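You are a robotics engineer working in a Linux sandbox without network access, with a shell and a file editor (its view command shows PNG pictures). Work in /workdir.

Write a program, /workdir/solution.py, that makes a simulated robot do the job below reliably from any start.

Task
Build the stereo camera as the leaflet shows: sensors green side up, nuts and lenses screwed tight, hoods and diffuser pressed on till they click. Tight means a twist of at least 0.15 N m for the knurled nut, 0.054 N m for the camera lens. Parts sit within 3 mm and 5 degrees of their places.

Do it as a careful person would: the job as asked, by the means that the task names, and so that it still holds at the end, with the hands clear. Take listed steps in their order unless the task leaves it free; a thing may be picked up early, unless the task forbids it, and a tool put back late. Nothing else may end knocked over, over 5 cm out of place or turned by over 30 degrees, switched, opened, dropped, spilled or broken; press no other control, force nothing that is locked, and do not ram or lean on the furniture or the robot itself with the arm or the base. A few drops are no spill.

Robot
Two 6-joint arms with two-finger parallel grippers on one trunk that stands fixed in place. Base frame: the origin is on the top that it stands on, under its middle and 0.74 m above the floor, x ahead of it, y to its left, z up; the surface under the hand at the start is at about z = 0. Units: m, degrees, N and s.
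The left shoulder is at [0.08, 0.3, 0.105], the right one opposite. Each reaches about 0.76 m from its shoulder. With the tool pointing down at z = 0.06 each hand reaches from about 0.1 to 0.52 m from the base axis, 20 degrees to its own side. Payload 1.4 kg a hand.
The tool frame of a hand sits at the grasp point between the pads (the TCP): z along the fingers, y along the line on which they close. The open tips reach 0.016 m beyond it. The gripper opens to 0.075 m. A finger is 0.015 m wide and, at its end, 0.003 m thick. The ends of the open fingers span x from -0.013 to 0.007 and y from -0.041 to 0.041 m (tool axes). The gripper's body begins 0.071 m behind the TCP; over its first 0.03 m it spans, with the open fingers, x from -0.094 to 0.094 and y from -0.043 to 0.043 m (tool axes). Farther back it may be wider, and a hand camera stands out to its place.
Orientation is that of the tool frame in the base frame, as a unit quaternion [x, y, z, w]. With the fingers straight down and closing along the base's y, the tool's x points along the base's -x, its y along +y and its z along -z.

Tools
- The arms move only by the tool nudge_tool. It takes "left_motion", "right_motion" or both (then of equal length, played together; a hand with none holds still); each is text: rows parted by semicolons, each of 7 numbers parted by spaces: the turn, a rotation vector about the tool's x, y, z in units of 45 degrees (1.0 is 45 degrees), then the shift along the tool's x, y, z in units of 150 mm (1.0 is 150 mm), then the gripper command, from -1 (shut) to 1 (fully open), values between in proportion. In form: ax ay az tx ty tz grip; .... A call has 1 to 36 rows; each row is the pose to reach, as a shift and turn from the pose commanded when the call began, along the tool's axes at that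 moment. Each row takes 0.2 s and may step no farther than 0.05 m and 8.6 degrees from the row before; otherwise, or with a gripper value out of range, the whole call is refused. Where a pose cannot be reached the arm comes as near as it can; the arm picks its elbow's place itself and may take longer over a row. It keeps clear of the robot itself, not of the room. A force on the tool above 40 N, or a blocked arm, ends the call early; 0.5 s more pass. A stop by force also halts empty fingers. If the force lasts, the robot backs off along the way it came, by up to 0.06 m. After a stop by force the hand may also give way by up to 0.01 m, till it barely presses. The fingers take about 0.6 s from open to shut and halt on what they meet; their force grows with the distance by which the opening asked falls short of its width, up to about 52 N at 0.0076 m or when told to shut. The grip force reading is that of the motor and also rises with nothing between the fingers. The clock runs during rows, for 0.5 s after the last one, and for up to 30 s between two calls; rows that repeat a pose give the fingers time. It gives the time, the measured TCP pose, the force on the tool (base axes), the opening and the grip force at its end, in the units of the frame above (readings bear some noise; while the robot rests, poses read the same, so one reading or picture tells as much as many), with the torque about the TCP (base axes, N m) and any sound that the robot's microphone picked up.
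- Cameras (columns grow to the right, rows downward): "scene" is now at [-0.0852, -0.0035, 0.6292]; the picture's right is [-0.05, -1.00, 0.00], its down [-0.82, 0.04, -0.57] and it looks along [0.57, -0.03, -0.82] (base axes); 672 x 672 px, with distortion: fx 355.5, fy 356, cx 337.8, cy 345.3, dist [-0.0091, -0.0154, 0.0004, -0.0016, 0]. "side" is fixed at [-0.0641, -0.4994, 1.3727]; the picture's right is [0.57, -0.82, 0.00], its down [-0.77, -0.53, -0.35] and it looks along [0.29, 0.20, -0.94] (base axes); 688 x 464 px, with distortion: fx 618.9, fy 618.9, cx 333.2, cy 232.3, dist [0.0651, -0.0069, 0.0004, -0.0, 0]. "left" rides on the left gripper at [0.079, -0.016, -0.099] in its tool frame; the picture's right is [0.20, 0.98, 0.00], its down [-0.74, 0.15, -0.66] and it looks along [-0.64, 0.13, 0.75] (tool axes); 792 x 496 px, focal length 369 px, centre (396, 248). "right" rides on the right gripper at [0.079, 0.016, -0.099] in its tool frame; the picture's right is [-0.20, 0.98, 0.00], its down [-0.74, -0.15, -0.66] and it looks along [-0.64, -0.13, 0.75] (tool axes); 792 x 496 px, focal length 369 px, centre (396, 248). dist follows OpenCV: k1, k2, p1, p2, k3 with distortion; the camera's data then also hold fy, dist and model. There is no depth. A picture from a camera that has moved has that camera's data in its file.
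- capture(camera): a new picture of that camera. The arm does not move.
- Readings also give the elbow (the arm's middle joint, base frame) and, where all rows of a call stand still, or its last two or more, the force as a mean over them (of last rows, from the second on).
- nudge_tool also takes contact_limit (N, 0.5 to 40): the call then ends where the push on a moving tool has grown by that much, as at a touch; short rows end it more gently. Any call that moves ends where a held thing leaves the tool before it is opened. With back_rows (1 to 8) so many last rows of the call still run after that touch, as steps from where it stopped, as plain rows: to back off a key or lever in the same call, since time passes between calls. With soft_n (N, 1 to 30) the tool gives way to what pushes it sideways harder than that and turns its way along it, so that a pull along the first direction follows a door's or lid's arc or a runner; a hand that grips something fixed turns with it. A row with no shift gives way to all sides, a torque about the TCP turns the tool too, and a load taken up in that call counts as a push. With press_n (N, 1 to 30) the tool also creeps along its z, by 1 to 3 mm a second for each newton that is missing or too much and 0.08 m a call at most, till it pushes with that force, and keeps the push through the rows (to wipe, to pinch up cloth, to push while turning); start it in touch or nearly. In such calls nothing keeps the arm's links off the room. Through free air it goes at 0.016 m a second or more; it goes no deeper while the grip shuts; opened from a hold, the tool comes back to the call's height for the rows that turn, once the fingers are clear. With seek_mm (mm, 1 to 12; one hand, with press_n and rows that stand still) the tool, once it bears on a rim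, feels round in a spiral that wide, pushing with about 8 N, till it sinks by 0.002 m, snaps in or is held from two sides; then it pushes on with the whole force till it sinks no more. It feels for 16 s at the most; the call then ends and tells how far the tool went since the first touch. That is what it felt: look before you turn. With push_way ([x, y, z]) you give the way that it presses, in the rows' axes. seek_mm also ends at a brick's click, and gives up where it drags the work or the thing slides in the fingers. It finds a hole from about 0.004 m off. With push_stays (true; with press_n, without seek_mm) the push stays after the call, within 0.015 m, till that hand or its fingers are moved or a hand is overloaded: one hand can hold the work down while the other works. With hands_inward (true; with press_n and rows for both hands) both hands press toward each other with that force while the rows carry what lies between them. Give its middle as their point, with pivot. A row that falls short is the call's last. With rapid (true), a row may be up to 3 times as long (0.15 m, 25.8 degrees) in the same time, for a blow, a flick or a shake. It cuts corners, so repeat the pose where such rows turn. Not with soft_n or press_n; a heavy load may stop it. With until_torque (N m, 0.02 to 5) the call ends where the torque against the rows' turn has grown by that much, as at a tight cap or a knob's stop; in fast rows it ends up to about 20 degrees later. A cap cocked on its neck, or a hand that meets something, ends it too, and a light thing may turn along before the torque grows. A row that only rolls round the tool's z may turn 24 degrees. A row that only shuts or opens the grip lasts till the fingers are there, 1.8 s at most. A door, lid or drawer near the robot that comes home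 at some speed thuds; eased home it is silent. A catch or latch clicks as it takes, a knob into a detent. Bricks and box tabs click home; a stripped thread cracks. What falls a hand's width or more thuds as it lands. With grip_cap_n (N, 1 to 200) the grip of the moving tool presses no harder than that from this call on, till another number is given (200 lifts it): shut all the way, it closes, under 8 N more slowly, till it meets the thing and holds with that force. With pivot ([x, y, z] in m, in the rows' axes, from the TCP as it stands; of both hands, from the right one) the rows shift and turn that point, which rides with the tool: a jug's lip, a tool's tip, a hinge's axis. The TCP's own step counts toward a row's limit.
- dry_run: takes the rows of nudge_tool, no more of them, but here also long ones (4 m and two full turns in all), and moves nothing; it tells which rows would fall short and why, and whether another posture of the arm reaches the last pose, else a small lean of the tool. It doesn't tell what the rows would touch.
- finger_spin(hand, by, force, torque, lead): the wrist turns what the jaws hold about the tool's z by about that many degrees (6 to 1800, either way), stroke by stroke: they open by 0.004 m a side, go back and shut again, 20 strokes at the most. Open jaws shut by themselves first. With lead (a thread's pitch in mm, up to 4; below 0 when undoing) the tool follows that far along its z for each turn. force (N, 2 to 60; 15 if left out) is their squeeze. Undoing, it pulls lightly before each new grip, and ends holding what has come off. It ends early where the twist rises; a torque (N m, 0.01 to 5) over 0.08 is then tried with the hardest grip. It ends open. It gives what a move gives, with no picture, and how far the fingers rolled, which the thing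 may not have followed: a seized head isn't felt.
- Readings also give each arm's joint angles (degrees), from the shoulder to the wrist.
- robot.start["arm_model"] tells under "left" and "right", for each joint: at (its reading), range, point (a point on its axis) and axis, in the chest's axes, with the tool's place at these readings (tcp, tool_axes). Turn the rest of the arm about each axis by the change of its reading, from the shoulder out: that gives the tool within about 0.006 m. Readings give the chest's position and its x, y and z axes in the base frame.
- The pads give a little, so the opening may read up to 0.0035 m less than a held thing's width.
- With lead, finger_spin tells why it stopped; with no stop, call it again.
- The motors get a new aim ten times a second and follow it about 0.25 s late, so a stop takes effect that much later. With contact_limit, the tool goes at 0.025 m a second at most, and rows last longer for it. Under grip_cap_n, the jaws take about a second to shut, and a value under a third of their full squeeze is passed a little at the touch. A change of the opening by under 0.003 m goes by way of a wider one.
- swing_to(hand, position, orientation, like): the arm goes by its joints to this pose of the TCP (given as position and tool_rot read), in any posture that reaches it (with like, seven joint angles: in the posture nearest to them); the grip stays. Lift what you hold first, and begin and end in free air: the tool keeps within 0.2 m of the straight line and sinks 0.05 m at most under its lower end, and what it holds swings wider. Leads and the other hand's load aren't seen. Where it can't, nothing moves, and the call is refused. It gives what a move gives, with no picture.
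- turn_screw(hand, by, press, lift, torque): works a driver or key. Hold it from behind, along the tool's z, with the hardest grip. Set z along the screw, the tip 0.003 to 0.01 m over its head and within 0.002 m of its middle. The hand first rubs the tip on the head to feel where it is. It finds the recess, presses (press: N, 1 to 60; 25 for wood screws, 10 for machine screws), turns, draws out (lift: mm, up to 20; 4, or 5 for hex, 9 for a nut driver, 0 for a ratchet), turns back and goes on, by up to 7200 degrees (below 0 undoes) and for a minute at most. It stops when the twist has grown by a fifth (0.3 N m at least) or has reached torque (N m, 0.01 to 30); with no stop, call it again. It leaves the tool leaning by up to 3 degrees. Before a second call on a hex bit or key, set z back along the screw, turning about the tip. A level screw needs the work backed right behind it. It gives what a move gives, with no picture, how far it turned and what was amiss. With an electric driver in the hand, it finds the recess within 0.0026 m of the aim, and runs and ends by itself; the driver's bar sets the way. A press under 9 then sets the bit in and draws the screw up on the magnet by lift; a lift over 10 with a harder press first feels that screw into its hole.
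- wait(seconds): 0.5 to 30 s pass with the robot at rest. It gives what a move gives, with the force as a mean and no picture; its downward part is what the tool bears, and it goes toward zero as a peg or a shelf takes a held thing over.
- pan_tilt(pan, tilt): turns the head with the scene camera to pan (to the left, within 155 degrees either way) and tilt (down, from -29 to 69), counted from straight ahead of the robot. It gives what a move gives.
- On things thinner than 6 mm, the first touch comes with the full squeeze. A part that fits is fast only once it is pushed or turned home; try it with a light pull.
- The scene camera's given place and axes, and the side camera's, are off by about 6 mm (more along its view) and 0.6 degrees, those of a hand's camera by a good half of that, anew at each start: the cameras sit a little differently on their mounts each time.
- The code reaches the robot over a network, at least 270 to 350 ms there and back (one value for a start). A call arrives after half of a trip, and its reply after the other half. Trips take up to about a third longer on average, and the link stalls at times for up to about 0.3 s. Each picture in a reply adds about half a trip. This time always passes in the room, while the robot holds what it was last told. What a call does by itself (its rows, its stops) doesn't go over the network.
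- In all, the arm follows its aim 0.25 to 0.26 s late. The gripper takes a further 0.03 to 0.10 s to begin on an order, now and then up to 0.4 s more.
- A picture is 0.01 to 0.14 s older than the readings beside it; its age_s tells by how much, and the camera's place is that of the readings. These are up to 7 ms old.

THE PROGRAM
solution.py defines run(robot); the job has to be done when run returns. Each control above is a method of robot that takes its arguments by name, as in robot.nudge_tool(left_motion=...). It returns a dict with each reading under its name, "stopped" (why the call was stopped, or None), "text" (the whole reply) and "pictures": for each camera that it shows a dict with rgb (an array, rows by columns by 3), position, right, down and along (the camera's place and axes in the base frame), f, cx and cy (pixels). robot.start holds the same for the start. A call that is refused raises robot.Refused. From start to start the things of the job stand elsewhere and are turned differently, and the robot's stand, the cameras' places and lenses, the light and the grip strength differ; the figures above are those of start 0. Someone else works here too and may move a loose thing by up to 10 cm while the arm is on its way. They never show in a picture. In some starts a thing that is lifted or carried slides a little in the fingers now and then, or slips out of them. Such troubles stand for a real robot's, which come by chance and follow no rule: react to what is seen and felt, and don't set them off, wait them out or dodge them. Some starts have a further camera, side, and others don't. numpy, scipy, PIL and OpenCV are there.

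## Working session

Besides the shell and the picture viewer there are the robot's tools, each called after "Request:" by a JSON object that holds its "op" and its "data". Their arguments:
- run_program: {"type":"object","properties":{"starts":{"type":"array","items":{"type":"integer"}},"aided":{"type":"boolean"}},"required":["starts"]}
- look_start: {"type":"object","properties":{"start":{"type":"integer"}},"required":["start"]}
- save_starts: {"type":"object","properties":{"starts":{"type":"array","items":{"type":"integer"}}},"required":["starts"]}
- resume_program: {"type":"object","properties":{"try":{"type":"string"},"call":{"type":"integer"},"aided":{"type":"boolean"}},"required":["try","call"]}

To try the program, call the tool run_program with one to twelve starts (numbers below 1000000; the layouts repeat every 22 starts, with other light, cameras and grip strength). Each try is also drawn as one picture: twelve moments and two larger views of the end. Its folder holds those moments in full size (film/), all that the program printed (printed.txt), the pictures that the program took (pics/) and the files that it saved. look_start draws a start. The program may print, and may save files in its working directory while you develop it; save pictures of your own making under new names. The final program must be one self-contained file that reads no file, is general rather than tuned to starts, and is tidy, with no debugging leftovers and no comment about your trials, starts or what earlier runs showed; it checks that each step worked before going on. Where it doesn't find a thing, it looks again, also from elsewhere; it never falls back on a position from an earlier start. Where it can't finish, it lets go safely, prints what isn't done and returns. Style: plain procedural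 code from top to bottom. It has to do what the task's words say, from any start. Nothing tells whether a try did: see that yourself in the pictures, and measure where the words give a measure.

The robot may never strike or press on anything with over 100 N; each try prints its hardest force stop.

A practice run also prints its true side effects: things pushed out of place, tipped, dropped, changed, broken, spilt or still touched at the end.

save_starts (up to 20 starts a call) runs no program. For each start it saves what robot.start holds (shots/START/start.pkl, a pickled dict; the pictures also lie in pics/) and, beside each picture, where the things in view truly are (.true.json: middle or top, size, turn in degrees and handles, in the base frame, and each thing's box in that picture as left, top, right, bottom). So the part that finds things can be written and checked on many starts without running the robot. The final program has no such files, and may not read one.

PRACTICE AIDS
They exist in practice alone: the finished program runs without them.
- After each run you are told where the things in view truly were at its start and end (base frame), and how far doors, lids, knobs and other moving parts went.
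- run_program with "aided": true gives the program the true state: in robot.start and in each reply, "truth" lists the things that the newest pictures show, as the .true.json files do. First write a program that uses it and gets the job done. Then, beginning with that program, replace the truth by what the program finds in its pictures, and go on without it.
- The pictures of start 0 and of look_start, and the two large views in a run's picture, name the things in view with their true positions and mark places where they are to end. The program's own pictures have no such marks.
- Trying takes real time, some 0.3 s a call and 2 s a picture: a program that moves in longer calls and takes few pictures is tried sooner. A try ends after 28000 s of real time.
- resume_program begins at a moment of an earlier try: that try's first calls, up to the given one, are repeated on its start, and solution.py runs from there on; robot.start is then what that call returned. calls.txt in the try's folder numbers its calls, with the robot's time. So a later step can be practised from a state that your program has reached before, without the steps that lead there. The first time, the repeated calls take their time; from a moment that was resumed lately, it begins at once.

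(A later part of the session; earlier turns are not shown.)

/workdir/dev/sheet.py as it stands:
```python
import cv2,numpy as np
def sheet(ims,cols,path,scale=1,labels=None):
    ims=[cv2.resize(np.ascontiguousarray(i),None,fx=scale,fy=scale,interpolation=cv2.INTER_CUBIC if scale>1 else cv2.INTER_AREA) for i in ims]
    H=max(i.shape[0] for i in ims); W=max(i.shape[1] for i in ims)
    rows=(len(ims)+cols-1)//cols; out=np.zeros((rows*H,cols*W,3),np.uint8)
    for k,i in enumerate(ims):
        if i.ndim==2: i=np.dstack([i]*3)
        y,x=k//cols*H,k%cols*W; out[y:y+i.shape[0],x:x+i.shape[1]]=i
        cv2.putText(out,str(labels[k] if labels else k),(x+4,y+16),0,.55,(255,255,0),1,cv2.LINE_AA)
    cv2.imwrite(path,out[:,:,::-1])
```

```bash
cd /workdir; cat src/h_survey.py src/i_plan.py
```

```text
# ---------------------------------------------------------------- keeping track of the things

def known(world, kind):
    """The things of a kind, the most trusted first."""
    return sorted((thing for thing in world.things if thing.kind.name == kind.name), key=lambda thing: -thing.trust)


def forget(world, things):
    world.things = [thing for thing in world.things if not any(thing is other for other in things)]


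def grounded(view, kind, T):
    """The upright pose on the table at which a thing shows where it does at T."""
    height = 0.7 * kind.shape[0].z1
    x, y, _ = on_level(view, project(view, apply(T, (0, 0, height)))[0], kind.rest + height)
    return pose(x, y, kind.rest, yaw_of(T))


def facing_like(kind, T, yaw):
    """Of the poses that are alike for this kind, the one nearest to a yaw."""
    lack = wrap(yaw - yaw_of(T))
    return T @ pose(yaw=lack - (wrap(lack, kind.period) if kind.period else 0))


def pair_up(world, view, found, doubt):
    """Pairs detections with known things that lie within doubt of them and agree on a common shift."""
    pairs = [(one, thing, (grounded(view, one.kind, one.pose) - thing.spot.pose)[:2, 3])
             for one in found for thing in known(world, one.kind) if one.thing is None and thing.shot is not view.shot]
    pairs = [pair for pair in pairs if length(pair[2]) < doubt + 3 * pair[0].grain]
    if not pairs:
        return
    shifts = np.array([shift for _, _, shift in pairs])
    agreement = np.exp(-(length(shifts[:, None] - shifts) / (8 + doubt / 4)) ** 2)
    agreement = agreement[(agreement.sum(1) - length(shifts) / (4 * doubt)).argmax()]
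    for k in np.argsort(-agreement):
        one, thing, _ = pairs[k]
        if agreement[k] > 0.1 and one.thing is None and thing.shot is not view.shot:
            one.thing, thing.shot = thing, view.shot
            one.pose = facing_like(one.kind, one.pose, yaw_of(thing.spot.pose))
            add_sighting(world, view, thing, one.pose)
    before = view.pose
    calibrate(world)
    place_camera(view, camera_motion(view.shot)[0])
    for one in found:
        one.pose = view.pose @ inverse(before) @ one.pose


def take_note(world, view, one):
    """Lets a detection improve the thing that it shows, or enter as a new thing in place of its rivals."""
    T, trust, thing = grounded(view, one.kind, one.pose), one.score - 0.1 * one.grain, one.thing
    if thing and length((T - thing.spot.pose)[:2, 3]) < 3 + 2 * one.grain:
        if trust > thing.trust and one.kind.radius < 50:
            thing.spot.pose = pose(*thing.spot.pose[:3, 3], yaw_of(T))
        thing.trust = max(thing.trust, trust)
        return
    rivals = [other for other in world.things if other is thing or overlap(one.kind, T, other.kind, other.spot.pose)
              or (other.kind.name == one.kind.name and one.kind.radius > 50)]
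    if all(trust > other.trust or other.kind.name == one.kind.name for other in rivals):
        forget(world, rivals)
        world.things.append(Record(kind=one.kind, spot=Record(pose=T), trust=trust, shot=view.shot))
        add_sighting(world, view, world.things[-1], one.pose)


def find_plate(world, view, kind, doubt):
    """Detections of a plate: followed from where it is known to be, or else looked for afresh."""
    def fitted(poses, share):
        for T in poses:
            pixels, depth = project(view, apply(T, np.linspace((-120, 0, 5), (120, 0, 5), 13)))
            if np.mean(in_picture(view, pixels) & (depth > 50)) > share:
                T, support, _ = fit_shape(view, kind.shape, T, (6, 6, 3, DEG, DEG, 3 * DEG),
                                          search=int(doubt), reaches=(6, 4, 3, 2, 1.5))
                if support > 0.62:
                    return [Record(kind=kind, pose=T, score=support, thing=None, grain=depth.mean() / view.f)]
        return []

    last = [thing.spot.pose for thing in known(world, kind)]
    return fitted(last, 0.35) or fitted([facing_like(kind, one.pose, yaw_of(last[0]) if last else world.work_yaw)
                                         for one in detect(view, [kind]) if one.colours > 0.45], 0.6)


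def shows_table(view, thing):
    """Whether a view shows bare table where the thing should stand."""
    body = thing.kind.shape[0]
    pixels, depth = project(view, apply(thing.spot.pose, rim(body, (body.z0 + body.z1) / 2, -2)))
    return (depth.min() > 50 and in_picture(view, pixels).all()
            and likeness(cv2.remap(view.tones, np.float32(pixels[None]), None, cv2.INTER_LINEAR), "table").mean() > 0.85)


def on_work(world, view, one):
    """Whether a detection is only a part that is built in already."""
    middle = apply(one.pose, [(0, 0, one.kind.height / 2)])
    return any(hidden(work.kind.shape, apply(inverse(work.spot.pose), view.pose[:3, 3]),
                      apply(inverse(work.spot.pose), middle), 2)[0] for work in known(world, world.work_kind))


def observe(world, view, around=None, doubts=(12,)):
    """Brings things, calibration and maps up to date with a view.

    doubts tell how far off the view may be at first. False if it shows too little to go by.
    """
    kinds = list({step.kind.name: step.kind for step, _ in world.to_do}.values())
    if any(arm.load for arm in world.arms.values()):
        kinds = []
    found = [one for one in detect(cover(world, view), [kind for kind in kinds if kind.radius < 50], around)
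             if one.score > 0.55 and not on_work(world, view, one)]
    for doubt in doubts:
        pair_up(world, view, found, doubt)
    if doubts[0] > 12 and view.shot.owner.hand and sum(one.thing is not None for one in found) < 2:
        return False
    for kind in [world.work_kind] + [kind for kind in kinds if kind.radius > 50]:
        found += find_plate(world, view, kind, 12)
    pair_up(world, view, found, 12)
    for one in found:
        take_note(world, view, one)
    forget(world, [thing for thing in world.things if thing.shot is not view.shot and shows_table(view, thing)])
    map_table(world, view)
    return True


def look_round(world, afresh=False):
    """Surveys the table with the head's camera; afresh also finds the leaflet and the wall anew."""
    views = []
    for pan in (0, 50, -50):
        note(world, world.robot.pan_tilt(pan=pan, tilt=58))
        views.append(look(world, world.head))
    if afresh:
        world.leaflet = None
        world.leaflet = find_leaflet([cover(world, view) for view in views])
    for view in views:
        observe(world, refresh(view), doubts=(35, 12) if afresh else (12,))
    if afresh:
        map_room(world)


def viewpoint(space, arm, view, targets, taken):
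    """Free joint angles, unlike those taken, from which the hand's camera sees many targets; and which."""
    random, points, choices = np.random.default_rng(len(taken)), hand_points(arm, 75), []
    for _ in range(600):
        bearing, radius, z, roll, pitch = random.uniform((-2.3, 130, 95, -1.7, 0), (2.3, 560, 170, 1.7, 0.6))
        x, y, _ = arm_base(arm.hand) + radius * about(2, bearing)[:, 0]
        T = leaned(arm.hand, tool_down(x, y, z, bearing + roll), pitch * random.integers(2))
        q = joints_for(arm.hand, T)
        if slack(q) > 8 * DEG:
            place_camera(view, T @ arm.mount)
            pixels, depth = project(view, targets)
            worth = in_picture(view, pixels) * (depth > 60) * np.minimum(1, 280 / depth) ** 2
            novelty = min([1.2] + [length((q - other) * (1, 1, 1, 1, 1, 0.6)) for other in taken])
            choices.append((np.sqrt(worth.sum()) * novelty, T, worth > 0.4))
    for _, T, in_view in sorted(choices, key=lambda choice: -choice[0]):
        q = joints_at(arm, T)
        if slack(q) > 0 and intrusion(space, arm, q, points) <= 0:
            return q, in_view
    raise Setback("no place to look from")


def calibrate_arm(world, arm):
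    """Looks at the things from several sides, to learn where the hand and its camera truly are."""
    set_opening(world, arm, 75)
    view, taken, good, mounted = look(world, arm), [], 0, False
    while good < 5 and len(taken) < 9:
        targets = np.vstack([apply(thing.spot.pose, [(x, 0, 10)]) for thing in world.things
                             for x in ((-100, 0, 100) if thing.kind.radius > 50 else (0,))])
        space = obstacles(world)
        taken.append(viewpoint(space, arm, view, targets, taken)[0])
        travel(world, space, arm, taken[-1])
        view = look(world, arm)
        mounted = mounted or calibrate_mount(arm, view)
        good += observe(world, refresh(view), doubts=((70, 30, 12), (35, 12), (20, 12))[min(good, 2)])
    tuck(world, arm)


def survey(world):
    """Finds the things and what stands round them, and calibrates head and arms."""
    look_round(world, afresh=True)
    for arm in world.arms.values():
        tuck(world, arm)
    look_round(world, afresh=True)
    for arm in world.arms.values():
        calibrate_arm(world, arm)
    world.seen, world.bare = new_map(), new_map()
    look_round(world, afresh=True)


def search(world, kind):
    """Looks for a kind of thing till one is known: with the head, then with the hands into every corner."""
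    for bearings in (OUTWARD, OUTWARD[::-1], OUTWARD):
        for arm in world.arms.values():
            tuck(world, arm, bearings)
        look_round(world)
        if known(world, kind):
            return
    unsure = map_points(cv2.morphologyEx(np.uint8(obstacles(world).clutter), cv2.MORPH_OPEN, np.ones((5, 5))), 5)
    targets = np.vstack([np.c_[unsure, np.full(len(unsure), 10)], *[thing.spot.pose[:3, 3] for thing in world.things]])
    for arm in [arm for arm in world.arms.values() if not arm.load] * 2:
        view, taken = look(world, arm), []
        for _ in range(4):
            space = obstacles(world)
            q, in_view = viewpoint(space, arm, view, targets, taken)
            targets, taken = targets[~in_view], taken + [q]
            travel(world, space, arm, q, 75)
            view = look(world, arm)
            observe(world, view)
            if known(world, kind):
                return
        tuck(world, arm)
    raise Setback(f"no {kind.name} was found")


# ---------------------------------------------------------------- planning grips

PITCHES = DEG * np.array([0, 12, 24, 35, 45, 55])
ROOM = 16.0  # how much wider than a part the fingers open


def grip_on(step, yaw, pitch, least=-np.inf):
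    """The tool's pose on a part, with the lower corner of its fingertips at the step's height."""
    T = tool_down(0, 0, 0, yaw, pitch)
    x, y, _ = apply(T, (0, 0, 10))
    return pose(-x, -y, max(step.tip, least) - apply(T, [(6.4, 0, 15.1), (5, 0, TIP)])[:, 2].min()) @ T


def turns_of(kind):
    return [pose(yaw=yaw) for yaw in np.arange(0, 2 * np.pi - 0.01, kind.period or 15 * DEG)]


def strain(space, arm, poses, points):
    """How awkward it is for an arm to pass these poses; infinite if it cannot."""
    if any(slack(joints_for(arm.hand, T)) < -10 * DEG for T in poses):
        return np.inf
    joints = [joints_at(arm, T) for T in poses]
    least = min(slack(q) for q in joints)
    if least < 3 * DEG or any(intrusion(space, arm, q, points, tight=True) > 0 for q in joints):
        return np.inf
    hand = apply(poses[0], points)
    crowding = np.mean(hand[:, 2] < map_at(space.wide, hand)) + np.mean(map_at(space.clutter, hand) * (hand[:, 2] < 30))
    return max(0, 1 - least / (14 * DEG)) + 0.1 * joints[0][5] ** 2 + 6 * crowding


def way_in(step, T):
    """The tool's poses for taking a part at T or setting it down: there, just clear of it, and farther out."""
    clear = min((step.kind.height - step.tip + 8) / -T[2, 2], 45)
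    return [T @ pose(z=-distance) for distance in (0, clear / 2, clear)]


def way_home(step, work, place, turned, in_hand):
    """The tool's poses for building a part in: home, and over the work."""
    T = work @ pose(place, 0, step.home) @ turned @ inverse(in_hand)
    return [T, raised(T, step.entry - step.home + 9)]


def best_seat(world, space, arm, step, place, load):
    """The least strain with which a part can be built in as it is held, and its turn on the work."""
    work, points = known(world, world.work_kind)[0].spot.pose, hand_points(arm, load.width + 12)
    return min(((strain(space, arm, way_home(step, work, place, turned, load.pose), points), turned)
                for turned in turns_of(step.kind)), key=lambda choice: choice[0])


def grips(world, step, pitch, rest):
    """Each arm with each way of holding a part at this pitch."""
    return [(arm, Record(kind=step.kind, width=width, pose=inverse(grip_on(step, yaw * DEG, pitch, 0.8 - rest))))
            for arm in world.arms.values() for yaw, width in step.holds]


def plan_pick(world, step, place):
    """Chooses thing, arm and grip. The plan names another arm's hand to pass it on to if it cannot go straight in."""
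    things = known(world, step.kind)[:sum(other is step for other, _ in world.to_do)]
    spaces = [obstacles(world, thing, idle=True) for thing in things]
    seater, plans = None, []
    for pitch in PITCHES:
        for thing, space in zip(things, spaces):
            for arm, load in grips(world, step, pitch, thing.spot.pose[2, 3]):
                seat = np.inf
                if pitch <= 24 * DEG or (seater is None and pitch <= 45 * DEG) or (seater and seater.pitch == pitch):
                    seat = best_seat(world, space, arm, step, place, load)[0]
                if seat < np.inf and (seater is None or (seater.pitch == pitch and seat < seater.cost)):
                    seater = Record(arm=arm, pitch=pitch, cost=seat)
                points = hand_points(arm, load.width + ROOM)
                for turned in turns_of(step.kind):
                    T = thing.spot.pose @ turned @ inverse(load.pose)
                    distance, angle = apart(tool_pose(arm), T)
                    cost = (strain(space, arm, way_in(step, T), points) + min(seat, 5) + pitch / (12 * DEG)
                            + min(distance, 200) / 600 + angle / 4)
                    plans.append(Record(thing=thing, arm=arm, load=load, turned=turned, tool=T,
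                                        cost=cost, direct=seat < np.inf))
        best = min(plans, key=lambda plan: plan.cost)
        if seater and best.cost < pitch / (12 * DEG) + 1.5:
            break
    if seater is None or best.cost == np.inf:
        raise Setback(f"the {step.kind.name} or its place is out of reach")
    best.seater = seater.arm
    return best


def plan_drop(world, space, arm, step, seater):
    """The tool's pose for setting its load down on bare table, where the seater can take it well."""
    room = CELL * cv2.distanceTransform(np.uint8(world.bare & world.table & (space.tight == 0)), cv2.DIST_L2, 3)
    spots = map_points(room > step.kind.radius + 15, 10)
    awkward = (np.abs(length(spots - arm_base(seater.hand)[:2]) - 330) / 80
               + np.abs(length(spots - arm_base(arm.hand)[:2]) - 380) / 200 - np.minimum(map_at(room, spots), 90) / 25)
    points = hand_points(arm, arm.load.width + ROOM)
    for x, y in spots[np.argsort(awkward)[:40]]:
        poses = [pose(x, y, 0, yaw) @ inverse(arm.load.pose) for yaw in np.arange(0, 360, 20) * DEG]
        strains = [strain(space, arm, way_in(step, raised(T, 2)), points) for T in poses]
        if min(strains) < np.inf:
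            return poses[np.argmin(strains)]
    raise Setback("there is no room to set the part down")


def plan_strokes(world, space, step, place):
    """The arm, its grip, and the yaws from which and to which it can best turn a part in its seat."""
    seat, step_angle, best = known(world, world.work_kind)[0].spot.pose @ pose(place, 0, step.home), 10 * DEG, None
    for pitch in PITCHES[:5]:
        for arm, load in grips(world, step, pitch, step.home):
            points = hand_points(arm, load.width + 12)
            free = [strain(space, arm, [raised(seat @ pose(yaw=k * step_angle) @ inverse(load.pose), z) for z in (0, 12)],
                           points) < np.inf for k in range(36)]
            for first in np.flatnonzero(free):
                count = (free[first:] + free[:first] + [False]).index(False) - 1
                worth = min(count, 18) - pitch / (4 * DEG) + (apart(tool_pose(arm), seat)[0] < 120)
                if count >= 3 and (best is None or worth > best.worth):
                    best = Record(arm=arm, load=load, worth=worth,
                                  start=(first + count) * step_angle, span=count * step_angle)
        if best and best.worth >= 15 - pitch / (4 * DEG):
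            break
    if best is None:
        raise Setback(f"the {step.kind.name} is out of reach for turning")
    return best
```

```bash
cd /workdir; cat src/j_steps.py; cat dev/wrap.py dev/off.py dev/dv.py
```

```text
# ---------------------------------------------------------------- handling parts

def make_way(world, arm):
    """Folds the other arm up."""
    for other in world.arms.values():
        if other is not arm:
            tuck(world, other)


def go_over(world, space, arm, T, opening=None, way=UP):
    """Brings the hand to free air over T; returns the poses that lead down to it."""
    poses = ladder(space, arm, T, hand_points(arm, opening or arm.opening, arm.load), way)
    if not poses:
        raise Setback("the place is out of reach")
    travel(world, space, arm, joints_at(arm, poses[-1]), opening)
    return poses[::-1]


def part_sigma(kind, place, angle):
    return place, place, place, angle, angle, 2 * angle if kind.period else 1e-3


def approach(world, step, place):
    """Goes to a part and looks, till a plan holds on the spot; returns that plan and the poses down to it."""
    plan = None
    for _ in range(5):
        for kind in (world.work_kind, step.kind):
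            if not known(world, kind):
                search(world, kind)
        last, plan = plan, plan_pick(world, step, place)
        arm = plan.arm
        make_way(world, arm)
        poses = go_over(world, obstacles(world), arm, way_in(step, plan.tool)[-1], plan.load.width + ROOM, -plan.tool[:3, 2])
        if last and last.arm is arm and plan.thing.shot is view.shot and apart(last.tool, plan.tool)[0] < 25:
            return plan, poses
        view = look(world, arm)
        observe(world, view, around=(plan.tool[:3, 3], 150))
        if plan.thing.shot is not view.shot:
            forget(world, [plan.thing])
    raise Setback(f"no {step.kind.name} was where it seemed to be")


def pick(world, step, place):
    """Takes a part up; returns the plan by which it did."""
    plan, poses = approach(world, step, place)
    arm, kind = plan.arm, step.kind
    follow(world, arm, poses, step=12)
    view = look(world, arm)
    T, support, _ = fit_shape(view, kind.shape, plan.thing.spot.pose @ plan.turned, table_sigma(kind, 5, 1), search=10)
    if support < 0.45:
        plan.thing.trust -= 0.2
        raise Setback(f"the {kind.name} is not clear from close by")
    T = pose(*T[:3, 3], yaw_of(T))
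    grip, middle, clear = way_in(step, T @ inverse(plan.load.pose))
    follow(world, arm, [clear, middle, grip @ pose(z=-4)], step=6)
    follow(world, arm, [grip], step=1.5)
    settle(world, arm, grip, within=1.0)
    set_opening(world, arm, 0, grip_cap_n=200)
    if abs(arm.opening - plan.load.width + 1.5) > 3.5:
        set_opening(world, arm, plan.load.width + ROOM)
        raise Setback(f"the fingers did not shut on the {kind.name} as they should")
    view = look(world, arm)
    T, support, _ = fit_shape(view, kind.shape, T, table_sigma(kind, 2, 1), search=6)
    arm.load = Record(kind=kind, width=plan.load.width, pose=inverse(view.tool) @ T, support=support)
    forget(world, [plan.thing])
    follow(world, arm, [raised(grip, 10)], step=4)
    rise(world, obstacles(world), arm, -grip[:3, 2])
    return plan


def let_go(world, arm, way=UP, room=12):
    """Opens the fingers and takes the hand out."""
    width, arm.load = arm.load.width, None
    set_opening(world, arm, width + room)
    rise(world, obstacles(world), arm, way)


def find_load(arm, view):
    """Measures how the part sits in the fingers; it may have slid."""
    load, T = arm.load, view.tool @ arm.load.pose
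    best = fit_shape(view, load.kind.shape, T, part_sigma(load.kind, 1, DEG), search=6)
    if best[1] < 0.85 * load.support:
        for slide, tilt in ((0, 0), (4, 0), (8, 0), (2, -8), (2, 8), (4, -18), (4, 18)):
            slid = view.tool @ twist((0, 0, slide, 0, tilt * DEG, 0)) @ load.pose
            fit = fit_shape(view, load.kind.shape, slid, part_sigma(load.kind, 3, 4 * DEG), search=10)
            best = fit if fit[1] > best[1] + 0.03 else best
    load.pose = inverse(view.tool) @ best[0]
    return best[0]


def set_down(world, arm, step, seater):
    """Stands the held part on the table."""
    find_load(arm, look(world, arm))
    space = obstacles(world)
    grip = plan_drop(world, space, arm, step, seater)
    follow(world, arm, go_over(world, space, arm, grip @ pose(z=-10), way=-grip[:3, 2]), step=10)
    follow(world, arm, [raised(grip, 4), raised(grip, -2)], step=2)
    T = tool_pose(arm) @ arm.load.pose
    kind = Record(**{**vars(step.kind), "rest": 0.0})
    world.things.append(Record(kind=kind, spot=Record(pose=pose(*T[:2, 3], 0, yaw_of(T))), trust=1.0, shot=None))
    let_go(world, arm, -grip[:3, 2], ROOM)


def find_work(world, view, guess, others=()):
    """The work's pose as a hand's camera sees it from close by."""
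    for search_by in (10, 30):
        T, support, _ = fit_shape(view, world.work_kind.shape, guess, (4, 4, 1.5, 0.5 * DEG, 0.5 * DEG, 1.5 * DEG),
                                  others, search=search_by)
        if support > 0.65:
            for work in known(world, world.work_kind):
                work.spot = Record(pose=pose(*T[:2, 3], 0, yaw_of(T)))
            world.work_yaw = yaw_of(T)
            return T
    raise Setback("the work is not where it was")


def line_up(world, arm, step, place):
    """Brings the held part just over its seat; returns the pose that the part is to have."""
    space, work = obstacles(world), known(world, world.work_kind)[0].spot.pose
    cost, turned = best_seat(world, space, arm, step, place, arm.load)
    if cost == np.inf:
        set_down(world, arm, step, arm)
        raise Setback("the part cannot go in as it is held")
    seat, lift = pose(place, 0, step.home) @ turned, step.entry - step.home

    def tool_at(height):
        return raised(work @ seat, height) @ inverse(arm.load.pose)

    def measure():
        view = look(world, arm)
        return find_work(world, view, work, [(step.kind.shape, find_load(arm, view))])

    if step.kind.radius > 50:
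        asides = [pose(*offset * work[:3, 1]) @ tool_at(lift + 16) for offset in (-50, 50)]
        first = min(asides, key=lambda T: strain(space, arm, [T], hand_points(arm, arm.opening)))
    else:
        first = tool_at(lift + 9)
    follow(world, arm, go_over(world, space, arm, first), step=8)
    sag = max(0, (arm.command - arm.reading)[2, 3])
    work = measure()
    if step.kind.radius > 50:
        follow(world, arm, [within_reach(arm, tool_at(lift + 9 + sag))], step=8)
    else:
        follow(world, arm, [tool_at(lift + 4 + sag)], step=1.5)
        work = measure()
    follow(world, arm, [tool_at(lift + 2.5 + sag)], step=1.5)
    settle(world, arm, tool_at(lift + 2.5))
    return work @ seat


def height_over(arm, seat):
    """How far the held part is above its seat."""
    return (inverse(seat) @ tool_pose(arm) @ arm.load.pose)[2, 3]


def lower(world, arm, seat, height, step):
    play(world, arm, [reading_for(arm, raised(seat, height) @ inverse(arm.load.pose))], step=step)


def insert(world, arm, step, place):
    """Slides the held part onto its seat as far as it goes by itself; returns the seat's pose."""
    seat, lift = line_up(world, arm, step, place), step.entry - step.home
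    lower(world, arm, seat, max(lift - 7, -3), 1)
    if height_over(arm, seat) > lift - step.lead:
        play(world, arm, [arm.command] * 2, press_n=3, seek_mm=4, push_way=list(-arm.command[2, :3]))
        take_aim(world, arm)
        if height_over(arm, seat) > lift - step.lead:
            raise Setback(f"the {step.kind.name} did not find its way in")
        seat = pose(*(tool_pose(arm) @ arm.load.pose - seat)[:2, 3]) @ seat
    lower(world, arm, seat, step.stop - 3, 3)
    if height_over(arm, seat) > step.stop + 1.5:
        lower(world, arm, seat, step.stop - 9, 2)
    if height_over(arm, seat) > step.stop + 2:
        raise Setback(f"the {step.kind.name} stuck on its way in")
    return seat


def press_home(world, arm, step, seat, clicks):
    """Presses the held part down till it clicks."""
    for depth in (6, 10, 15, 22):
        if world.clicks == clicks:
            lower(world, arm, seat, -depth, 1.5)
    if world.clicks == clicks:
        raise Setback(f"the {step.kind.name} did not click")
    lower(world, arm, seat, -1, 4)


def seen_in_seat(world, arm, step, place, heights):
    """Looks at a part in its seat; returns the seat's pose, the part's height over it, and how clear that is."""
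    view, work = look(world, arm), known(world, world.work_kind)[0].spot.pose
    home = pose(place, 0, step.home)
    seat = find_work(world, view, work, [(step.kind.shape, raised(work @ home, np.mean(heights)))]) @ home
    sigma = (0.3, 0.3, 3, 0.3 * DEG, 0.3 * DEG, DEG if step.kind.period else 1e-3)
    T, support, _ = max((fit_shape(view, step.kind.shape, raised(seat, z), sigma, [(world.work_kind.shape, seat @ inverse(home))])
                         for z in heights), key=lambda fit: fit[1])
    return seat, (inverse(seat) @ T)[2, 3], support


def screw_in(world, step, place):
    """Turns a part that sits on its thread down, stroke by stroke, till it is tight."""
    plan = plan_strokes(world, obstacles(world, idle=True), step, place)
    arm, opening, height = plan.arm, plan.load.width + 12, step.stop
    seat = known(world, world.work_kind)[0].spot.pose @ pose(place, 0, step.home)

    def arc(first, last, size):
        return [raised(seat, height) @ pose(yaw=plan.start - angle) @ inverse(plan.load.pose)
                for angle in np.linspace(first, last, 2 + int(abs(last - first) / size))[1:]]

    make_way(world, arm)
    poses = go_over(world, obstacles(world), arm, raised(arc(0, 0, 1)[0], step.kind.height - step.tip + 5), opening)
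    follow(world, arm, poses, step=10)
    seat, height, _ = seen_in_seat(world, arm, step, place, np.arange(0, step.stop + 3, 2))
    follow(world, arm, arc(0, 0, 1), step=4)
    for _ in range(int(12 * 2 * np.pi / plan.span)):
        seat, height, _ = seen_in_seat(world, arm, step, place, height + np.array([-1.5, 0, 1]))
        follow(world, arm, arc(0, 0, 1), step=2)
        settle(world, arm, arc(0, 0, 1)[0], within=1.0)
        set_opening(world, arm, 0, grip_cap_n=step.squeeze)
        if arm.opening < plan.load.width - 6:
            raise Setback(f"the fingers missed the {step.kind.name}")
        watch = {"until_torque": step.tight / 2} if height < 1.8 else {}
        ran = play(world, arm, [reading_for(arm, T) for T in arc(0, plan.span, 7.5 * DEG)], **watch)
        turned = plan.span if ran else np.clip(wrap(plan.start - yaw_of(inverse(seat) @ tool_pose(arm) @ plan.load.pose) - 2) + 2, 0, plan.span)
        twist_read = 0.0
        while not ran and twist_read < step.tight and turned < plan.span:
            for _ in range(8):
                follow(world, arm, arc(turned, min(turned + 3 * DEG, plan.span), 3 * DEG)[-1:] * 3)
                turned, twist_read = min(turned + 3 * DEG, plan.span), arm.torque[2]
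                if twist_read >= step.tight:
                    break
            break
        set_opening(world, arm, opening)
        if twist_read >= step.tight and seen_in_seat(world, arm, step, place, (-1, 0, 1))[1] < 1:
            return arm
        follow(world, arm, arc(turned, 0, 18 * DEG), rapid=True)
    raise Setback(f"the {step.kind.name} did not come tight")


def mark_built(world, step, place):
    """Adds a part to the model of the work."""
    before = world.work_kind
    colour = "orange" if step.kind.name == "front plate" else before.colour
    world.work_kind = kind_of(before.name, colour, before.shape + shifted(step.kind.shape, place, step.home), period=np.pi)
    for work in known(world, before):
        work.kind = world.work_kind
    world.to_do.pop(0)


def build_in(world, step, place):
    """Fetches a part, puts it in its place and makes it fast."""
    while not world.placed:
        holding = [arm for arm in world.arms.values() if arm.load]
        if holding:
            arm, clicks = holding[0], world.clicks
            seat = insert(world, arm, step, place)
            if step.fix == "click":
                press_home(world, arm, step, seat, clicks)
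            world.placed = True
            let_go(world, arm)
        else:
            plan = pick(world, step, place)
            if not plan.direct:
                set_down(world, plan.arm, step, plan.seater)
    if step.fix == "screw":
        arm = screw_in(world, step, place)
    world.placed = False
    mark_built(world, step, place)
    rise(world, obstacles(world), arm)


def recover(world):
    """Takes the hands out of the way and looks at the table again."""
    for arm in world.arms.values():
        if not arm.load and arm.opening < 20:
            set_opening(world, arm, 30)
        tuck(world, arm)
    look_round(world)


def run(robot):
    world = new_world(robot)
    survey(world)
    setbacks = 0
    while world.to_do and setbacks < 6:
        try:
            if setbacks:
                recover(world)
            build_in(world, *world.to_do[0])
            setbacks = 0
        except Setback as setback:
            print(setback)
            setbacks += 1
    for arm in world.arms.values():
        tuck(world, arm)
    print("Not done:", [step.kind.name for step, _ in world.to_do])
"""logging wrapper round core (development only)"""
import os
os.environ['OMP_NUM_THREADS']=os.environ['OPENBLAS_NUM_THREADS']='1'
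from dv import *
import core,gzip,traceback,glob,json
cv2.setNumThreads(1)
G=Record(R=None,w=None,depth=0,stop=None)
def P(*a): print(f'[{G.R.n} {G.R.t:.0f}s]'+' '*G.depth,*a)
def f1(x): return '('+' '.join(f'{v:.1f}' for v in np.ravel(x))+')'
def hook(name,before=None,after=None):
    f=getattr(core,name)
    def g(*a,**k):
        if before: before(*a,**k)
        r=f(*a,**k)
        if after: after(r,*a,**k)
        return r
    setattr(core,name,g)
def ck(w,tag):
    r=w.robot; w.robot=None
    with gzip.open(f'w{G.R.n}.pkl.gz','wb',1) as f: pickle.dump(w,f)
    w.robot=r
def restore(path,robot):
    w=pickle.load(gzip.open(path,'rb')); w.robot=robot; by={s.kind.name:s for s in core.STEPS}; w.to_do=[(by[s.kind.name],p) for s,p in w.to_do]
    for t in w.things:
        if t.kind.name!='back plate' and t.kind.rest==core.KINDS[t.kind.name].rest: t.kind=core.KINDS[t.kind.name]
    return w
def things(w):
    out=[]
    for t in w.things:
        d=[(length((T-t.spot.pose)[:2,3]),k.name) for k,T in G.true]; e,nm=min(d) if d else (0,'')
        out.append(f"{t.kind.name.split()[-1][:4]}{t.trust*100:.0f}"+(f':{e:.0f}' if nm==t.kind.name and e<40 else f'@{t.spot.pose[0,3]:.0f},{t.spot.pose[1,3]:.0f}'))
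    return ' '.join(out)
def tr(w,name):
    if not G.R.truth: return ''
    return ' '.join(f"T{f1(np.array(t['centre'])*1000)}y{t['yaw']:.0f}t{t['tilt']}" for t in tlist(G.R.truth) if NAMES.get(t['name'])==name)
def install():
    def b_build(w,step,place):
        if G.stop and G.stop(w): raise SystemExit
        ck(w,''); P('=====',step.kind.name,place,f'cpu{time.process_time():.0f}')
    hook('build_in',b_build)
    hook('look_round',None,lambda r,w,**k: P('round',things(w),'leaflet',f1(w.leaflet[:2,3]),f'{yaw_of(w.leaflet)/DEG:.0f}'))
    hook('calibrate_arm',None,lambda r,w,a: P('calibrated',a.hand,f1(a.error[:10]/DEG),f1(a.error[10:13]),'mount',f1((a.mount-a.given_mount)[:3,3]),'misfit',f1(np.percentile(core.calibrate(w),[50,90,100]))))
    hook('observe',None,lambda r,w,v,**k: v.shot.owner.hand and P(' observe',v.shot.owner.hand,r,sum(t.shot is v.shot for t in w.things),'of',len(w.things)))
    hook('plan_pick',None,lambda p,w,s,pl: P(' plan',p.arm.hand,f'pitch {np.arccos(-p.tool[2,2])/DEG:.0f} q6 {core.joints_at(p.arm,p.tool)[5]/DEG:.0f} w{p.load.width} cost {p.cost:.1f}',p.direct,f1(p.tool[:3,3]),f'trust {p.thing.trust:.2f}'))
    hook('pick',None,lambda p,w,s,pl: P(' picked',f'open {p.arm.opening:.1f} su {p.arm.load.support:.2f}',f1(v6(inverse(p.load.pose)@p.arm.load.pose))))
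    def b_load(a,v): G.lp=a.load.pose
    hook('find_load',b_load,lambda r,a,v: P('  load',f1(v6(inverse(G.lp)@a.load.pose)),f'su {G.fit[1]:.2f}'))
    def a_fit(r,*a,**k): G.fit=r
    hook('fit_shape',None,a_fit)
    hook('find_work',None,lambda r,w,v,g,o=(): G.quiet or P('  work',f1(v6(inverse(g)@r)),f'su {G.fit[1]:.2f}'))
    G.quiet=False
    def state(a,seat): return f1(v6(inverse(seat)@core.tool_pose(a)@a.load.pose))+' F'+f1(a.force)
    hook('line_up',None,lambda r,w,a,s,p: P('  lined',state(a,r),'cmd',f1((a.command-a.reading)[:3,3])))
    hook('lower',None,lambda r,w,a,seat,h,st: P(f'  lower {h:.1f}',state(a,seat)))
    hook('set_down',lambda *a: P(' set down'))
    hook('search',lambda w,k: P(' search',k.name))
    def b_seen(*a): G.quiet=True
    def a_seen(r,w,a,s,p,h): G.quiet=False; P(f'  seen z {r[1]:.2f} su {r[2]:.2f}',f'M {a.torque[2]:.2f}')
    hook('seen_in_seat',b_seen,a_seen)
    hook('plan_strokes',lambda w,*a: ck(w,''),lambda p,*a: P(' strokes',p.arm.hand,f'pitch {np.arccos(-p.load.pose[2,2])/DEG:.0f} span {p.span/DEG:.0f}'))
    hook('recover',lambda w: ck(w,''))
    init=core.Setback.__init__
    def new(s,*a): init(s,*a); P('SETBACK',*a,[f.name for f in traceback.extract_stack()[:-1] if f.name!='g'][-5:])
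    core.Setback.__init__=new
class Log(Rec):
    def __getattr__(s,k):
        f=getattr(s.r,k)
        def g(**kw):
            r=f(**kw); s.n+=1; s.last=r; s.t=r.get('time',s.t)
            if r.get('truth'):
                s.truth=r['truth']
                if s.n<70:
                    for t in tlist(s.truth):
                        if t['name'] in NAMES and not any(length((tpose(t)[1]-T)[:2,3])<5 for k_,T in G.true): G.true.append(tpose(t))
            extra={a:b for a,b in r.items() if a not in s.start and a not in('taken','stops so far') and 'allow a turn' not in a and a not in('truth','pictures') and 'mean force' not in a and not a.startswith('stop')}
            if r.get('stopped') or extra: P('   !!',k,str(r.get('stopped'))[:110],str(extra)[:200])
            if k=='nudge_tool' and 'until_torque' not in kw and kw.get('left_motion',kw.get('right_motion')).count(';')==2 and sys._getframe(3).f_code.co_name in('screw_in','tighten'):
                h='left' if 'left_motion' in kw else 'right'; P('   twist',r[h+'_wrist_torque'],r[h+'_opening'])
            json.dump({h:r.get(h+'_opening') for h in SIDE}|{'n':s.n},open(f'pic{s.n}.json','w')) if 0 else None
            if k=='capture': G.caps.write(json.dumps([s.n,kw['camera'],r.get('left_opening'),r.get('right_opening')])+'\n'); G.caps.flush()
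            return r
        return g
def main(robot,resume=None,stop=None,body=None):
    tofile(); R=G.R=Log(robot); G.true=[]; G.stop=stop; G.caps=open('caps.txt','w'); install()
    try:
        if resume:
            R.n=int(resume.split('/w')[-1].split('.')[0]); w=restore(resume,R); core.note(w,robot.start)
            if body: return body(w)
            core.new_world=lambda r: w; core.survey=lambda w: None
        core.run(R)
    except SystemExit: pass
    except BaseException: traceback.print_exc(file=sys.stdout)
    P('end',f'cpu{time.process_time():.0f}')
"""offline helpers"""
from dv import *
import json,glob
from sheet import sheet
class Fake:
    def __init__(s,start): s.start=start
    def capture(s,camera): return {'pictures':s.start['pictures']}
def start_world(n):
    d=pickle.load(open(f'/workdir/shots/{n}/start.pkl','rb')); w=new_world(Fake(d)); return w
def truths(n):
    out={}
    for f in glob.glob(f'/workdir/shots/{n}/pics/*.true.json'):
        for t in json.load(open(f))['things']: out[(t['name'],tuple(t['centre']))]=t
    return list(out.values())
class FileBot:
    def __init__(s,png): s.png=png
    def capture(s,camera):
        d=json.load(open(s.png[:-4]+'.json')); d['rgb']=cv2.imread(s.png)[:,:,::-1].copy(); return {'pictures':{camera:d}}
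def file_view(w,png,opening=None):
    name=png[:-4].split('_')[-1]; w.robot=FileBot(png); o=w.head if name=='scene' else w.arms[name]
    if opening is not None: o.opening=opening
    return look(w,o)
class Ideal(Fake):
    def __init__(s,start):
        s.start=start; s.r={k:v for k,v in start.items() if k!='pictures'}; s.r['stopped']=None; s.rows=0
    def pan_tilt(s,**k): return s.r
    def nudge_tool(s,**k):
        h='left' if 'left_motion' in k else 'right'; rows=np.array([list(map(float,r.split())) for r in k[h+'_motion'].split(';')]); s.rows+=len(rows)
        T=frame(Rotation.from_quat(s.r[h+'_tool_rot']).as_matrix(),1000*np.array(s.r[h+'_position']))@twist(np.r_[rows[-1,3:6]*150,rows[-1,:3]*45*DEG])
        s.r[h+'_tool_rot']=Rotation.from_matrix(T[:3,:3]).as_quat(); s.r[h+'_position']=T[:3,3]/1000; s.r[h+'_opening']=(rows[-1,6]+1)*.0375; return s.r
def draw_map(w,space=None,extra=()):
    space=space or obstacles(w); im=np.zeros((*w.bare.shape,3),np.uint8); im[w.table]=40; im[w.seen&~w.bare&w.table]=(120,120,0); im[w.bare]=(70,110,140); im[space.tight>0]=(255,255,255); im[space.tight>=140]=(255,0,0)
    P=np.c_[map_points(np.ones_like(w.bare),1),np.full(w.bare.size,20),np.ones(w.bare.size)]
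    for f in w.solids: im[((P@f.T).max(1)<0).reshape(w.bare.shape)]//=np.uint8([1,3,1]); im[((P@f.T).max(1)<0).reshape(w.bare.shape),2]=200
    im=np.ascontiguousarray(im.transpose(1,0,2)[::-1,::-1]); return im[30:620,100:850]
import wrap
def run_view(run,n,ckpt=None):
    """the view taken at call n of a run, with the last checkpoint's world"""
    d=f'/workdir/runs/{run}'; cks=sorted(int(f.split('/w')[-1].split('.')[0]) for f in glob.glob(d+'/w*.gz'))
    w=wrap.restore(f'{d}/w{ckpt or max([c for c in cks if c<=n] or cks[:1])}.pkl.gz',None)
    caps=[json.loads(l) for l in open(d+'/caps.txt')]; fs=sorted(glob.glob(d+'/pics/*.png'),key=lambda f:int(os.path.basename(f).split('_')[0]))[-len(caps):]
    i=max(j for j,c in enumerate(caps) if c[0]<=n); c=caps[i]; assert c[1] in fs[i],(c,fs[i])
    return w,file_view(w,fs[i],None if c[1]=='scene' else 1000*c[2 if c[1]=='left' else 3])
import os
"""development helpers"""
import sys,pickle,copy,time,numpy as np,cv2
import core
from core import *
np.set_printoptions(precision=2,suppress=True,linewidth=190)
NAMES={'camera back plate':'back plate','sensor board':'sensor board','light filter':'light filter','lens holder':'lens holder','brass spacer':'spacer','blue projector':'projector','orange front plate':'front plate','knurled nut':'nut','camera lens':'lens','lens hood':'hood','white diffuser':'diffuser'}
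class Rec:
    def __init__(s,robot): s.r=robot; s.start=robot.start; s.Refused=robot.Refused; s.last=robot.start; s.truth=robot.start.get('truth'); s.n=0; s.log=[]; s.t=robot.start.get('time',0)
    def __getattr__(s,k):
        f=getattr(s.r,k)
        def g(**kw):
            r=f(**kw); s.n+=1; s.last=r; s.t=r.get('time',s.t)
            if r.get('truth'): s.truth=r['truth']
            s.log.append((k,kw,dict(r)))
            extra={a:b for a,b in r.items() if a not in s.start and a not in('taken','stops so far') and 'allow a turn' not in a and a not in('truth','pictures') and 'mean force' not in a}
            if r.get('stopped') or extra: print('   !!',s.n,k,r.get('stopped'),{a:b for a,b in extra.items() if not a.startswith('stop')})
            return r
        return g
def tofile(): sys.stdout=open('out.txt','w',buffering=1)
def tlist(t): return t['things'] if isinstance(t,dict) else t
def tpose(t):
    k=KINDS[NAMES[t['name']]]; return k,pose(t['centre'][0]*1000,t['centre'][1]*1000,k.rest,t['yaw']*DEG)
def merge_truth(w,tr):
    for t in tlist(tr):
        if t['name'] not in NAMES: continue
        k,T=tpose(t)
        if not any(h.kind.name==k.name and length((h.spot.pose-T)[:2,3])<20 for h in w.things): w.things.append(Record(kind=k,spot=Record(pose=T),true=T))
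def v6(T): v=untwist(T); return np.r_[v[:3],v[3:]/DEG]
def overlay(view,items,name,z=2,crop=None):
    im=cv2.resize(view.rgb,None,fx=z,fy=z,interpolation=cv2.INTER_CUBIC)
    for i,(shape,T) in enumerate(items):
        for x,y in visible_edges(view,shape,T,items[:i]+items[i+1:])[1]: cv2.circle(im,(int((x+.5)*z),int((y+.5)*z)),1,[(255,0,255),(0,255,0),(255,255,0)][i%3],-1)
    if crop: im=im[crop[1]*z:crop[3]*z,crop[0]*z:crop[2]*z]
    cv2.imwrite(name+'.png',im[:,:,::-1])
def save(w,name):
    r=w.robot; w.robot=None; pickle.dump(w,open(name,'wb')); w.robot=r
def load(name,robot):
    w=pickle.load(open(name,'rb')); w.robot=robot; return w
def goj(w,a,T,**kw):
    q=joints_for(a.hand,reading_for(a,T)); assert slack(q)>0,(q/DEG)
    return play(w,a,by_joints(a.hand,joints_for(a.hand,a.command),q),**kw)
def refit(w,v,search=12):
    out=[]
    for h in sorted(w.things,key=lambda h:'plate' not in h.kind.name):
        if h.spot is None: continue
        px,d=project(v,h.spot.pose[None,:3,3]); big='plate' in h.kind.name
        if not big and (not in_picture(v,px)[0] or d[0]>450): continue
        if len(visible_edges(v,h.kind.shape,h.spot.pose)[0])<(100 if big else 15): continue
        sig=(10,10,5,2*DEG,2*DEG,4*DEG) if big else (10,10,1,.5*DEG,.5*DEG,4*DEG if h.kind.period else 1e-3)
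        T,su,_=fit_shape(v,h.kind.shape,h.spot.pose,sig,search=search*(2 if big else 1),reaches=(8,6,4,3,2,2,1.5) if big else (4,3,2,1.5))
        out.append(f'{h.kind.name[:6]} {su:.2f}')
        if su>0.5:
            add_sighting(w,v,h,T)
            if big: calibrate(w); refresh(v)
    if w.sightings: m=calibrate(w); refresh(v); print('  refit',out,'misfit',np.percentile(m,[50,90,100]))
```

View /workdir/start0/pics/000_scene.png

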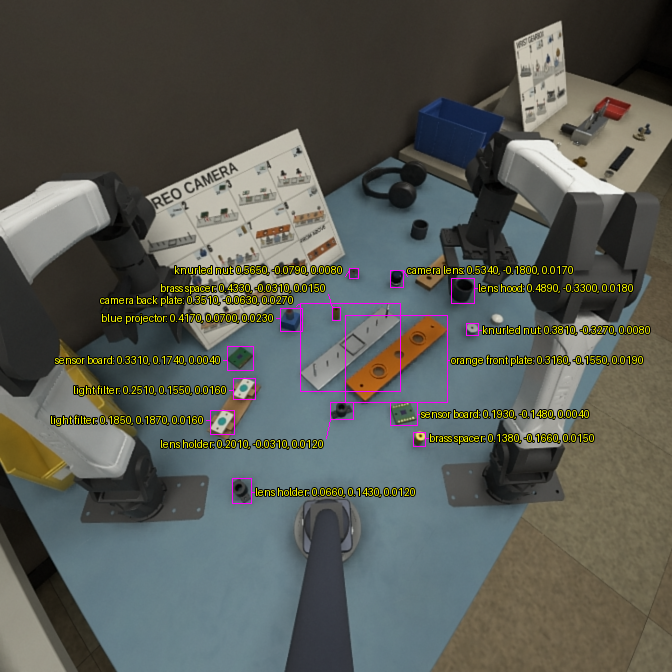

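```bash
cd /workdir; cat runs/020_start13/out.txt | cut -c1-200; cat dev/sheet.py; ls runs/020_start13 runs/020_start13/pics | head -30
```

```text
[6 7s] round nut78:1 nut73:2 diff72@284,-55 lens65:2 proj63:0 hood65:1 hood65:2 lens64:1 hold65:1 filt48:0 spac53:1 filt46:1 plat77:2 plat67:1 spac41:2 leaflet (555.0 150.0) 2
[14 29s] round nut78:1 nut74:1 diff75@285,-56 lens65:1 proj67:1 hood66:1 hood65:2 lens64:1 hold65:1 filt53:1 spac55:1 filt55:0 plat77:1 plat67:1 spac47:1 boar59:1 leaflet (567.0 150.0) 2
[18 45s]  observe left True 10 of 16
[20 50s]  observe left True 9 of 17
[22 58s]  observe left True 7 of 17
[24 64s]  observe left True 11 of 17
[26 70s]  observe left True 6 of 17
[27 77s] calibrated left (-0.1 -0.3 -0.4 -2.8 0.6 1.0 0.0 0.2 0.1 0.9) (-7.7 -2.5 3.0) mount (0.2 1.1 0.4) misfit (0.5 1.2 2.6)
[31 84s]  observe right True 12 of 18
[33 90s]  observe right True 11 of 18
[35 96s]  observe right True 11 of 18
[37 104s]  observe right True 6 of 18
[39 109s]  observe right True 11 of 18
[40 118s] calibrated right (-0.5 -1.1 1.4 -0.7 -0.0 0.9 0.1 -0.1 0.1 0.1) (-4.0 2.7 2.7) mount (2.8 0.8 -3.2) misfit (0.6 1.7 3.5)
[46 125s] round nut87:2 nut83:6 diff89:4 lens66:5 proj75:6 hood87:7 hood88:5 lens76:3 filt71:5 spac84:6 filt74:4 plat88:4 plat86:3 spac75:6 boar59:7 hold74:5 boar54:2 hold63:4 leaflet (572.0 150.0) 2
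[46 125s] ===== sensor board -60 cpu52
[46 125s]  plan left pitch 0 q6 33 w36 cost 1.4 True (163.2 413.7 17.0) trust 0.54
[48 138s]  observe left True 1 of 18
[48 138s]  plan left pitch 0 q6 33 w36 cost 0.2 True (162.3 413.4 17.0) trust 0.79
[58 152s]  picked open 35.4 su 0.76 (0.1 0.0 0.7 0.0 -0.3 -0.1)
[61 161s]   load (-0.0 -0.1 -0.0 -0.2 -0.5 -0.2) su 0.78
[61 161s]   work (0.8 -0.3 -1.3 -0.3 1.2 0.0) su 0.87
[63 163s]   load (-0.1 -0.0 0.1 -0.2 0.0 -0.2) su 0.80
[63 163s]   work (0.1 -0.5 -0.5 -0.2 0.5 -0.1) su 0.79
[67 169s]   lined (1.0 -0.8 17.4 -0.1 0.1 -0.3) F(1.0 -1.6 -0.6) cmd (0.9 0.4 1.0)
[68 172s]   lower 9.0 (0.5 -0.4 11.2 -0.1 0.0 -0.1) F(-0.6 0.6 0.6)
[69 173s]   lower -3.0 (0.3 -0.5 0.4 -0.1 -0.1 -0.1) F(0.2 -1.3 3.1)
[71 177s] ===== sensor board 60 cpu54
[71 177s]  plan left pitch 24 q6 34 w36 cost 3.2 True (546.8 417.7 17.9) trust 0.59
[73 183s]  observe left True 2 of 18
[73 183s]  plan left pitch 12 q6 37 w36 cost 1.8 True (543.1 421.6 17.7) trust 0.73
[85 200s]  picked open 35.4 su 0.88 (0.3 -0.0 0.4 -0.0 -0.3 0.1)
[88 208s]   load (0.1 0.0 -0.2 0.2 -0.6 0.1) su 0.88
[88 208s]   work (-1.4 1.5 0.0 -0.1 0.9 -0.1) su 0.91
[90 210s]   load (0.1 0.0 -0.1 0.0 -0.1 0.0) su 0.88
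[90 210s]   work (-0.5 -0.1 0.1 -0.0 0.0 -0.0) su 0.86
[94 216s]   lined (-1.9 0.9 20.1 0.2 0.2 0.1) F(0.0 -1.1 0.4) cmd (-0.9 -2.1 -1.6)
[95 219s]   lower 9.0 (-1.6 1.0 19.8 0.4 0.2 0.1) F(-0.1 0.3 7.8)
[96 228s]    !! nudge_tool stopped in row 2 (left hand): it sank and bears again, or is held from two sides; the commanded pose is now th {'the left tool went since the first touch': [-0.002, -0.0004,
[98 230s]   lower -3.0 (0.2 0.4 0.3 0.4 -0.2 -0.2) F(-2.0 0.6 1.0)
[100 233s] ===== light filter -60 cpu55
[100 233s]  plan left pitch 0 q6 -65 w24 cost 1.1 True (360.1 314.7 30.3) trust 0.71
[102 235s]  observe left True 5 of 17
[102 235s]  plan left pitch 0 q6 -65 w24 cost 0.8 True (359.8 315.0 30.3) trust 0.86
[112 249s]  picked open 22.9 su 1.00 (-0.9 0.0 0.7 0.3 0.0 0.3)
[115 254s]   load (-0.2 -0.0 0.2 0.3 0.2 -0.1) su 0.97
[115 254s]   work (0.1 -1.0 -1.9 -0.0 1.0 0.2) su 0.84
[117 256s]   load (0.0 -0.0 0.0 0.0 0.0 0.0) su 0.96
[117 256s]   work (1.3 -0.6 -0.3 -0.0 0.4 0.1) su 0.78
[121 262s]   lined (1.9 -0.8 14.4 -0.0 -0.2 -0.4) F(-0.8 2.0 -1.1) cmd (0.8 1.4 -3.9)
[122 265s]   lower 1.0 (2.5 -0.7 13.7 0.8 -0.4 -0.4) F(-2.0 0.5 4.7)
[123 270s]    !! nudge_tool stopped in row 2 (left hand): it sank and bears again, or is held from two sides; the commanded pose is now th {'the left tool went since the first touch': [-0.0009, 0.0018
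[125 273s]   lower -3.0 (-0.1 0.2 1.8 0.6 -0.1 -0.3) F(-0.5 0.8 1.5)
[126 274s]   lower -9.0 (-0.2 0.3 1.6 0.6 -0.1 -0.1) F(0.0 -0.1 3.1)
[128 278s] ===== light filter 60 cpu57
[128 278s]  plan left pitch 0 q6 -78 w24 cost 1.3 True (332.7 384.1 30.3) trust 0.74
[130 281s]  observe left True 3 of 16
[130 281s]  plan left pitch 0 q6 -78 w24 cost 1.0 True (332.2 384.2 30.3) trust 0.86
[139 293s]  picked open 22.9 su 1.00 (-0.9 -0.0 -1.5 -0.1 0.2 0.2)
[142 297s]   load (-0.3 -0.0 0.5 0.3 0.3 -0.1) su 0.99
[142 297s]   work (-0.9 1.1 -0.1 -0.1 0.8 -0.3) su 0.88
[144 300s]   load (0.2 0.0 -0.3 0.2 -0.3 0.1) su 0.99
[144 300s]   work (0.3 -0.5 0.3 -0.1 0.1 0.1) su 0.87
[148 305s]   lined (0.4 1.3 13.4 0.4 0.1 -0.1) F(0.7 -1.8 3.2) cmd (-1.2 0.3 -2.8)
[149 308s]   lower 1.0 (-0.0 1.4 13.1 0.8 0.2 -0.1) F(-0.4 -1.5 6.6)
[150 322s]    !! nudge_tool stopped in row 2 (left hand): it sank and bears again, or is held from two sides; the commanded pose is now th {'the left tool went since the first touch': [-0.0027, 0.0011
[152 324s]   lower -3.0 (0.3 -0.5 1.2 0.4 -0.1 -0.2) F(-1.4 0.8 1.8)
[154 327s] end cpu58
import cv2,numpy as np
def sheet(ims,cols,path,scale=1,labels=None):
    ims=[cv2.resize(np.ascontiguousarray(i),None,fx=scale,fy=scale,interpolation=cv2.INTER_CUBIC if scale>1 else cv2.INTER_AREA) for i in ims]
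    H=max(i.shape[0] for i in ims); W=max(i.shape[1] for i in ims)
    rows=(len(ims)+cols-1)//cols; out=np.zeros((rows*H,cols*W,3),np.uint8)
    for k,i in enumerate(ims):
        if i.ndim==2: i=np.dstack([i]*3)
        y,x=k//cols*H,k%cols*W; out[y:y+i.shape[0],x:x+i.shape[1]]=i
        cv2.putText(out,str(labels[k] if labels else k),(x+4,y+16),0,.55,(255,255,0),1,cv2.LINE_AA)
    cv2.imwrite(path,out[:,:,::-1])
runs/020_start13:
calls.txt
caps.txt
film
film.png
out.txt
pics
printed.txt
solution.py
w100.pkl.gz
w128.pkl.gz
w46.pkl.gz
w71.pkl.gz

runs/020_start13/pics:
000_left.json
000_left.png
000_right.json
000_right.png
000_scene.json
000_scene.png
000_side.json
000_side.png
002_scene.json
002_scene.png
004_scene.json
004_scene.png
006_scene.json
006_scene.png
011_scene.json
```

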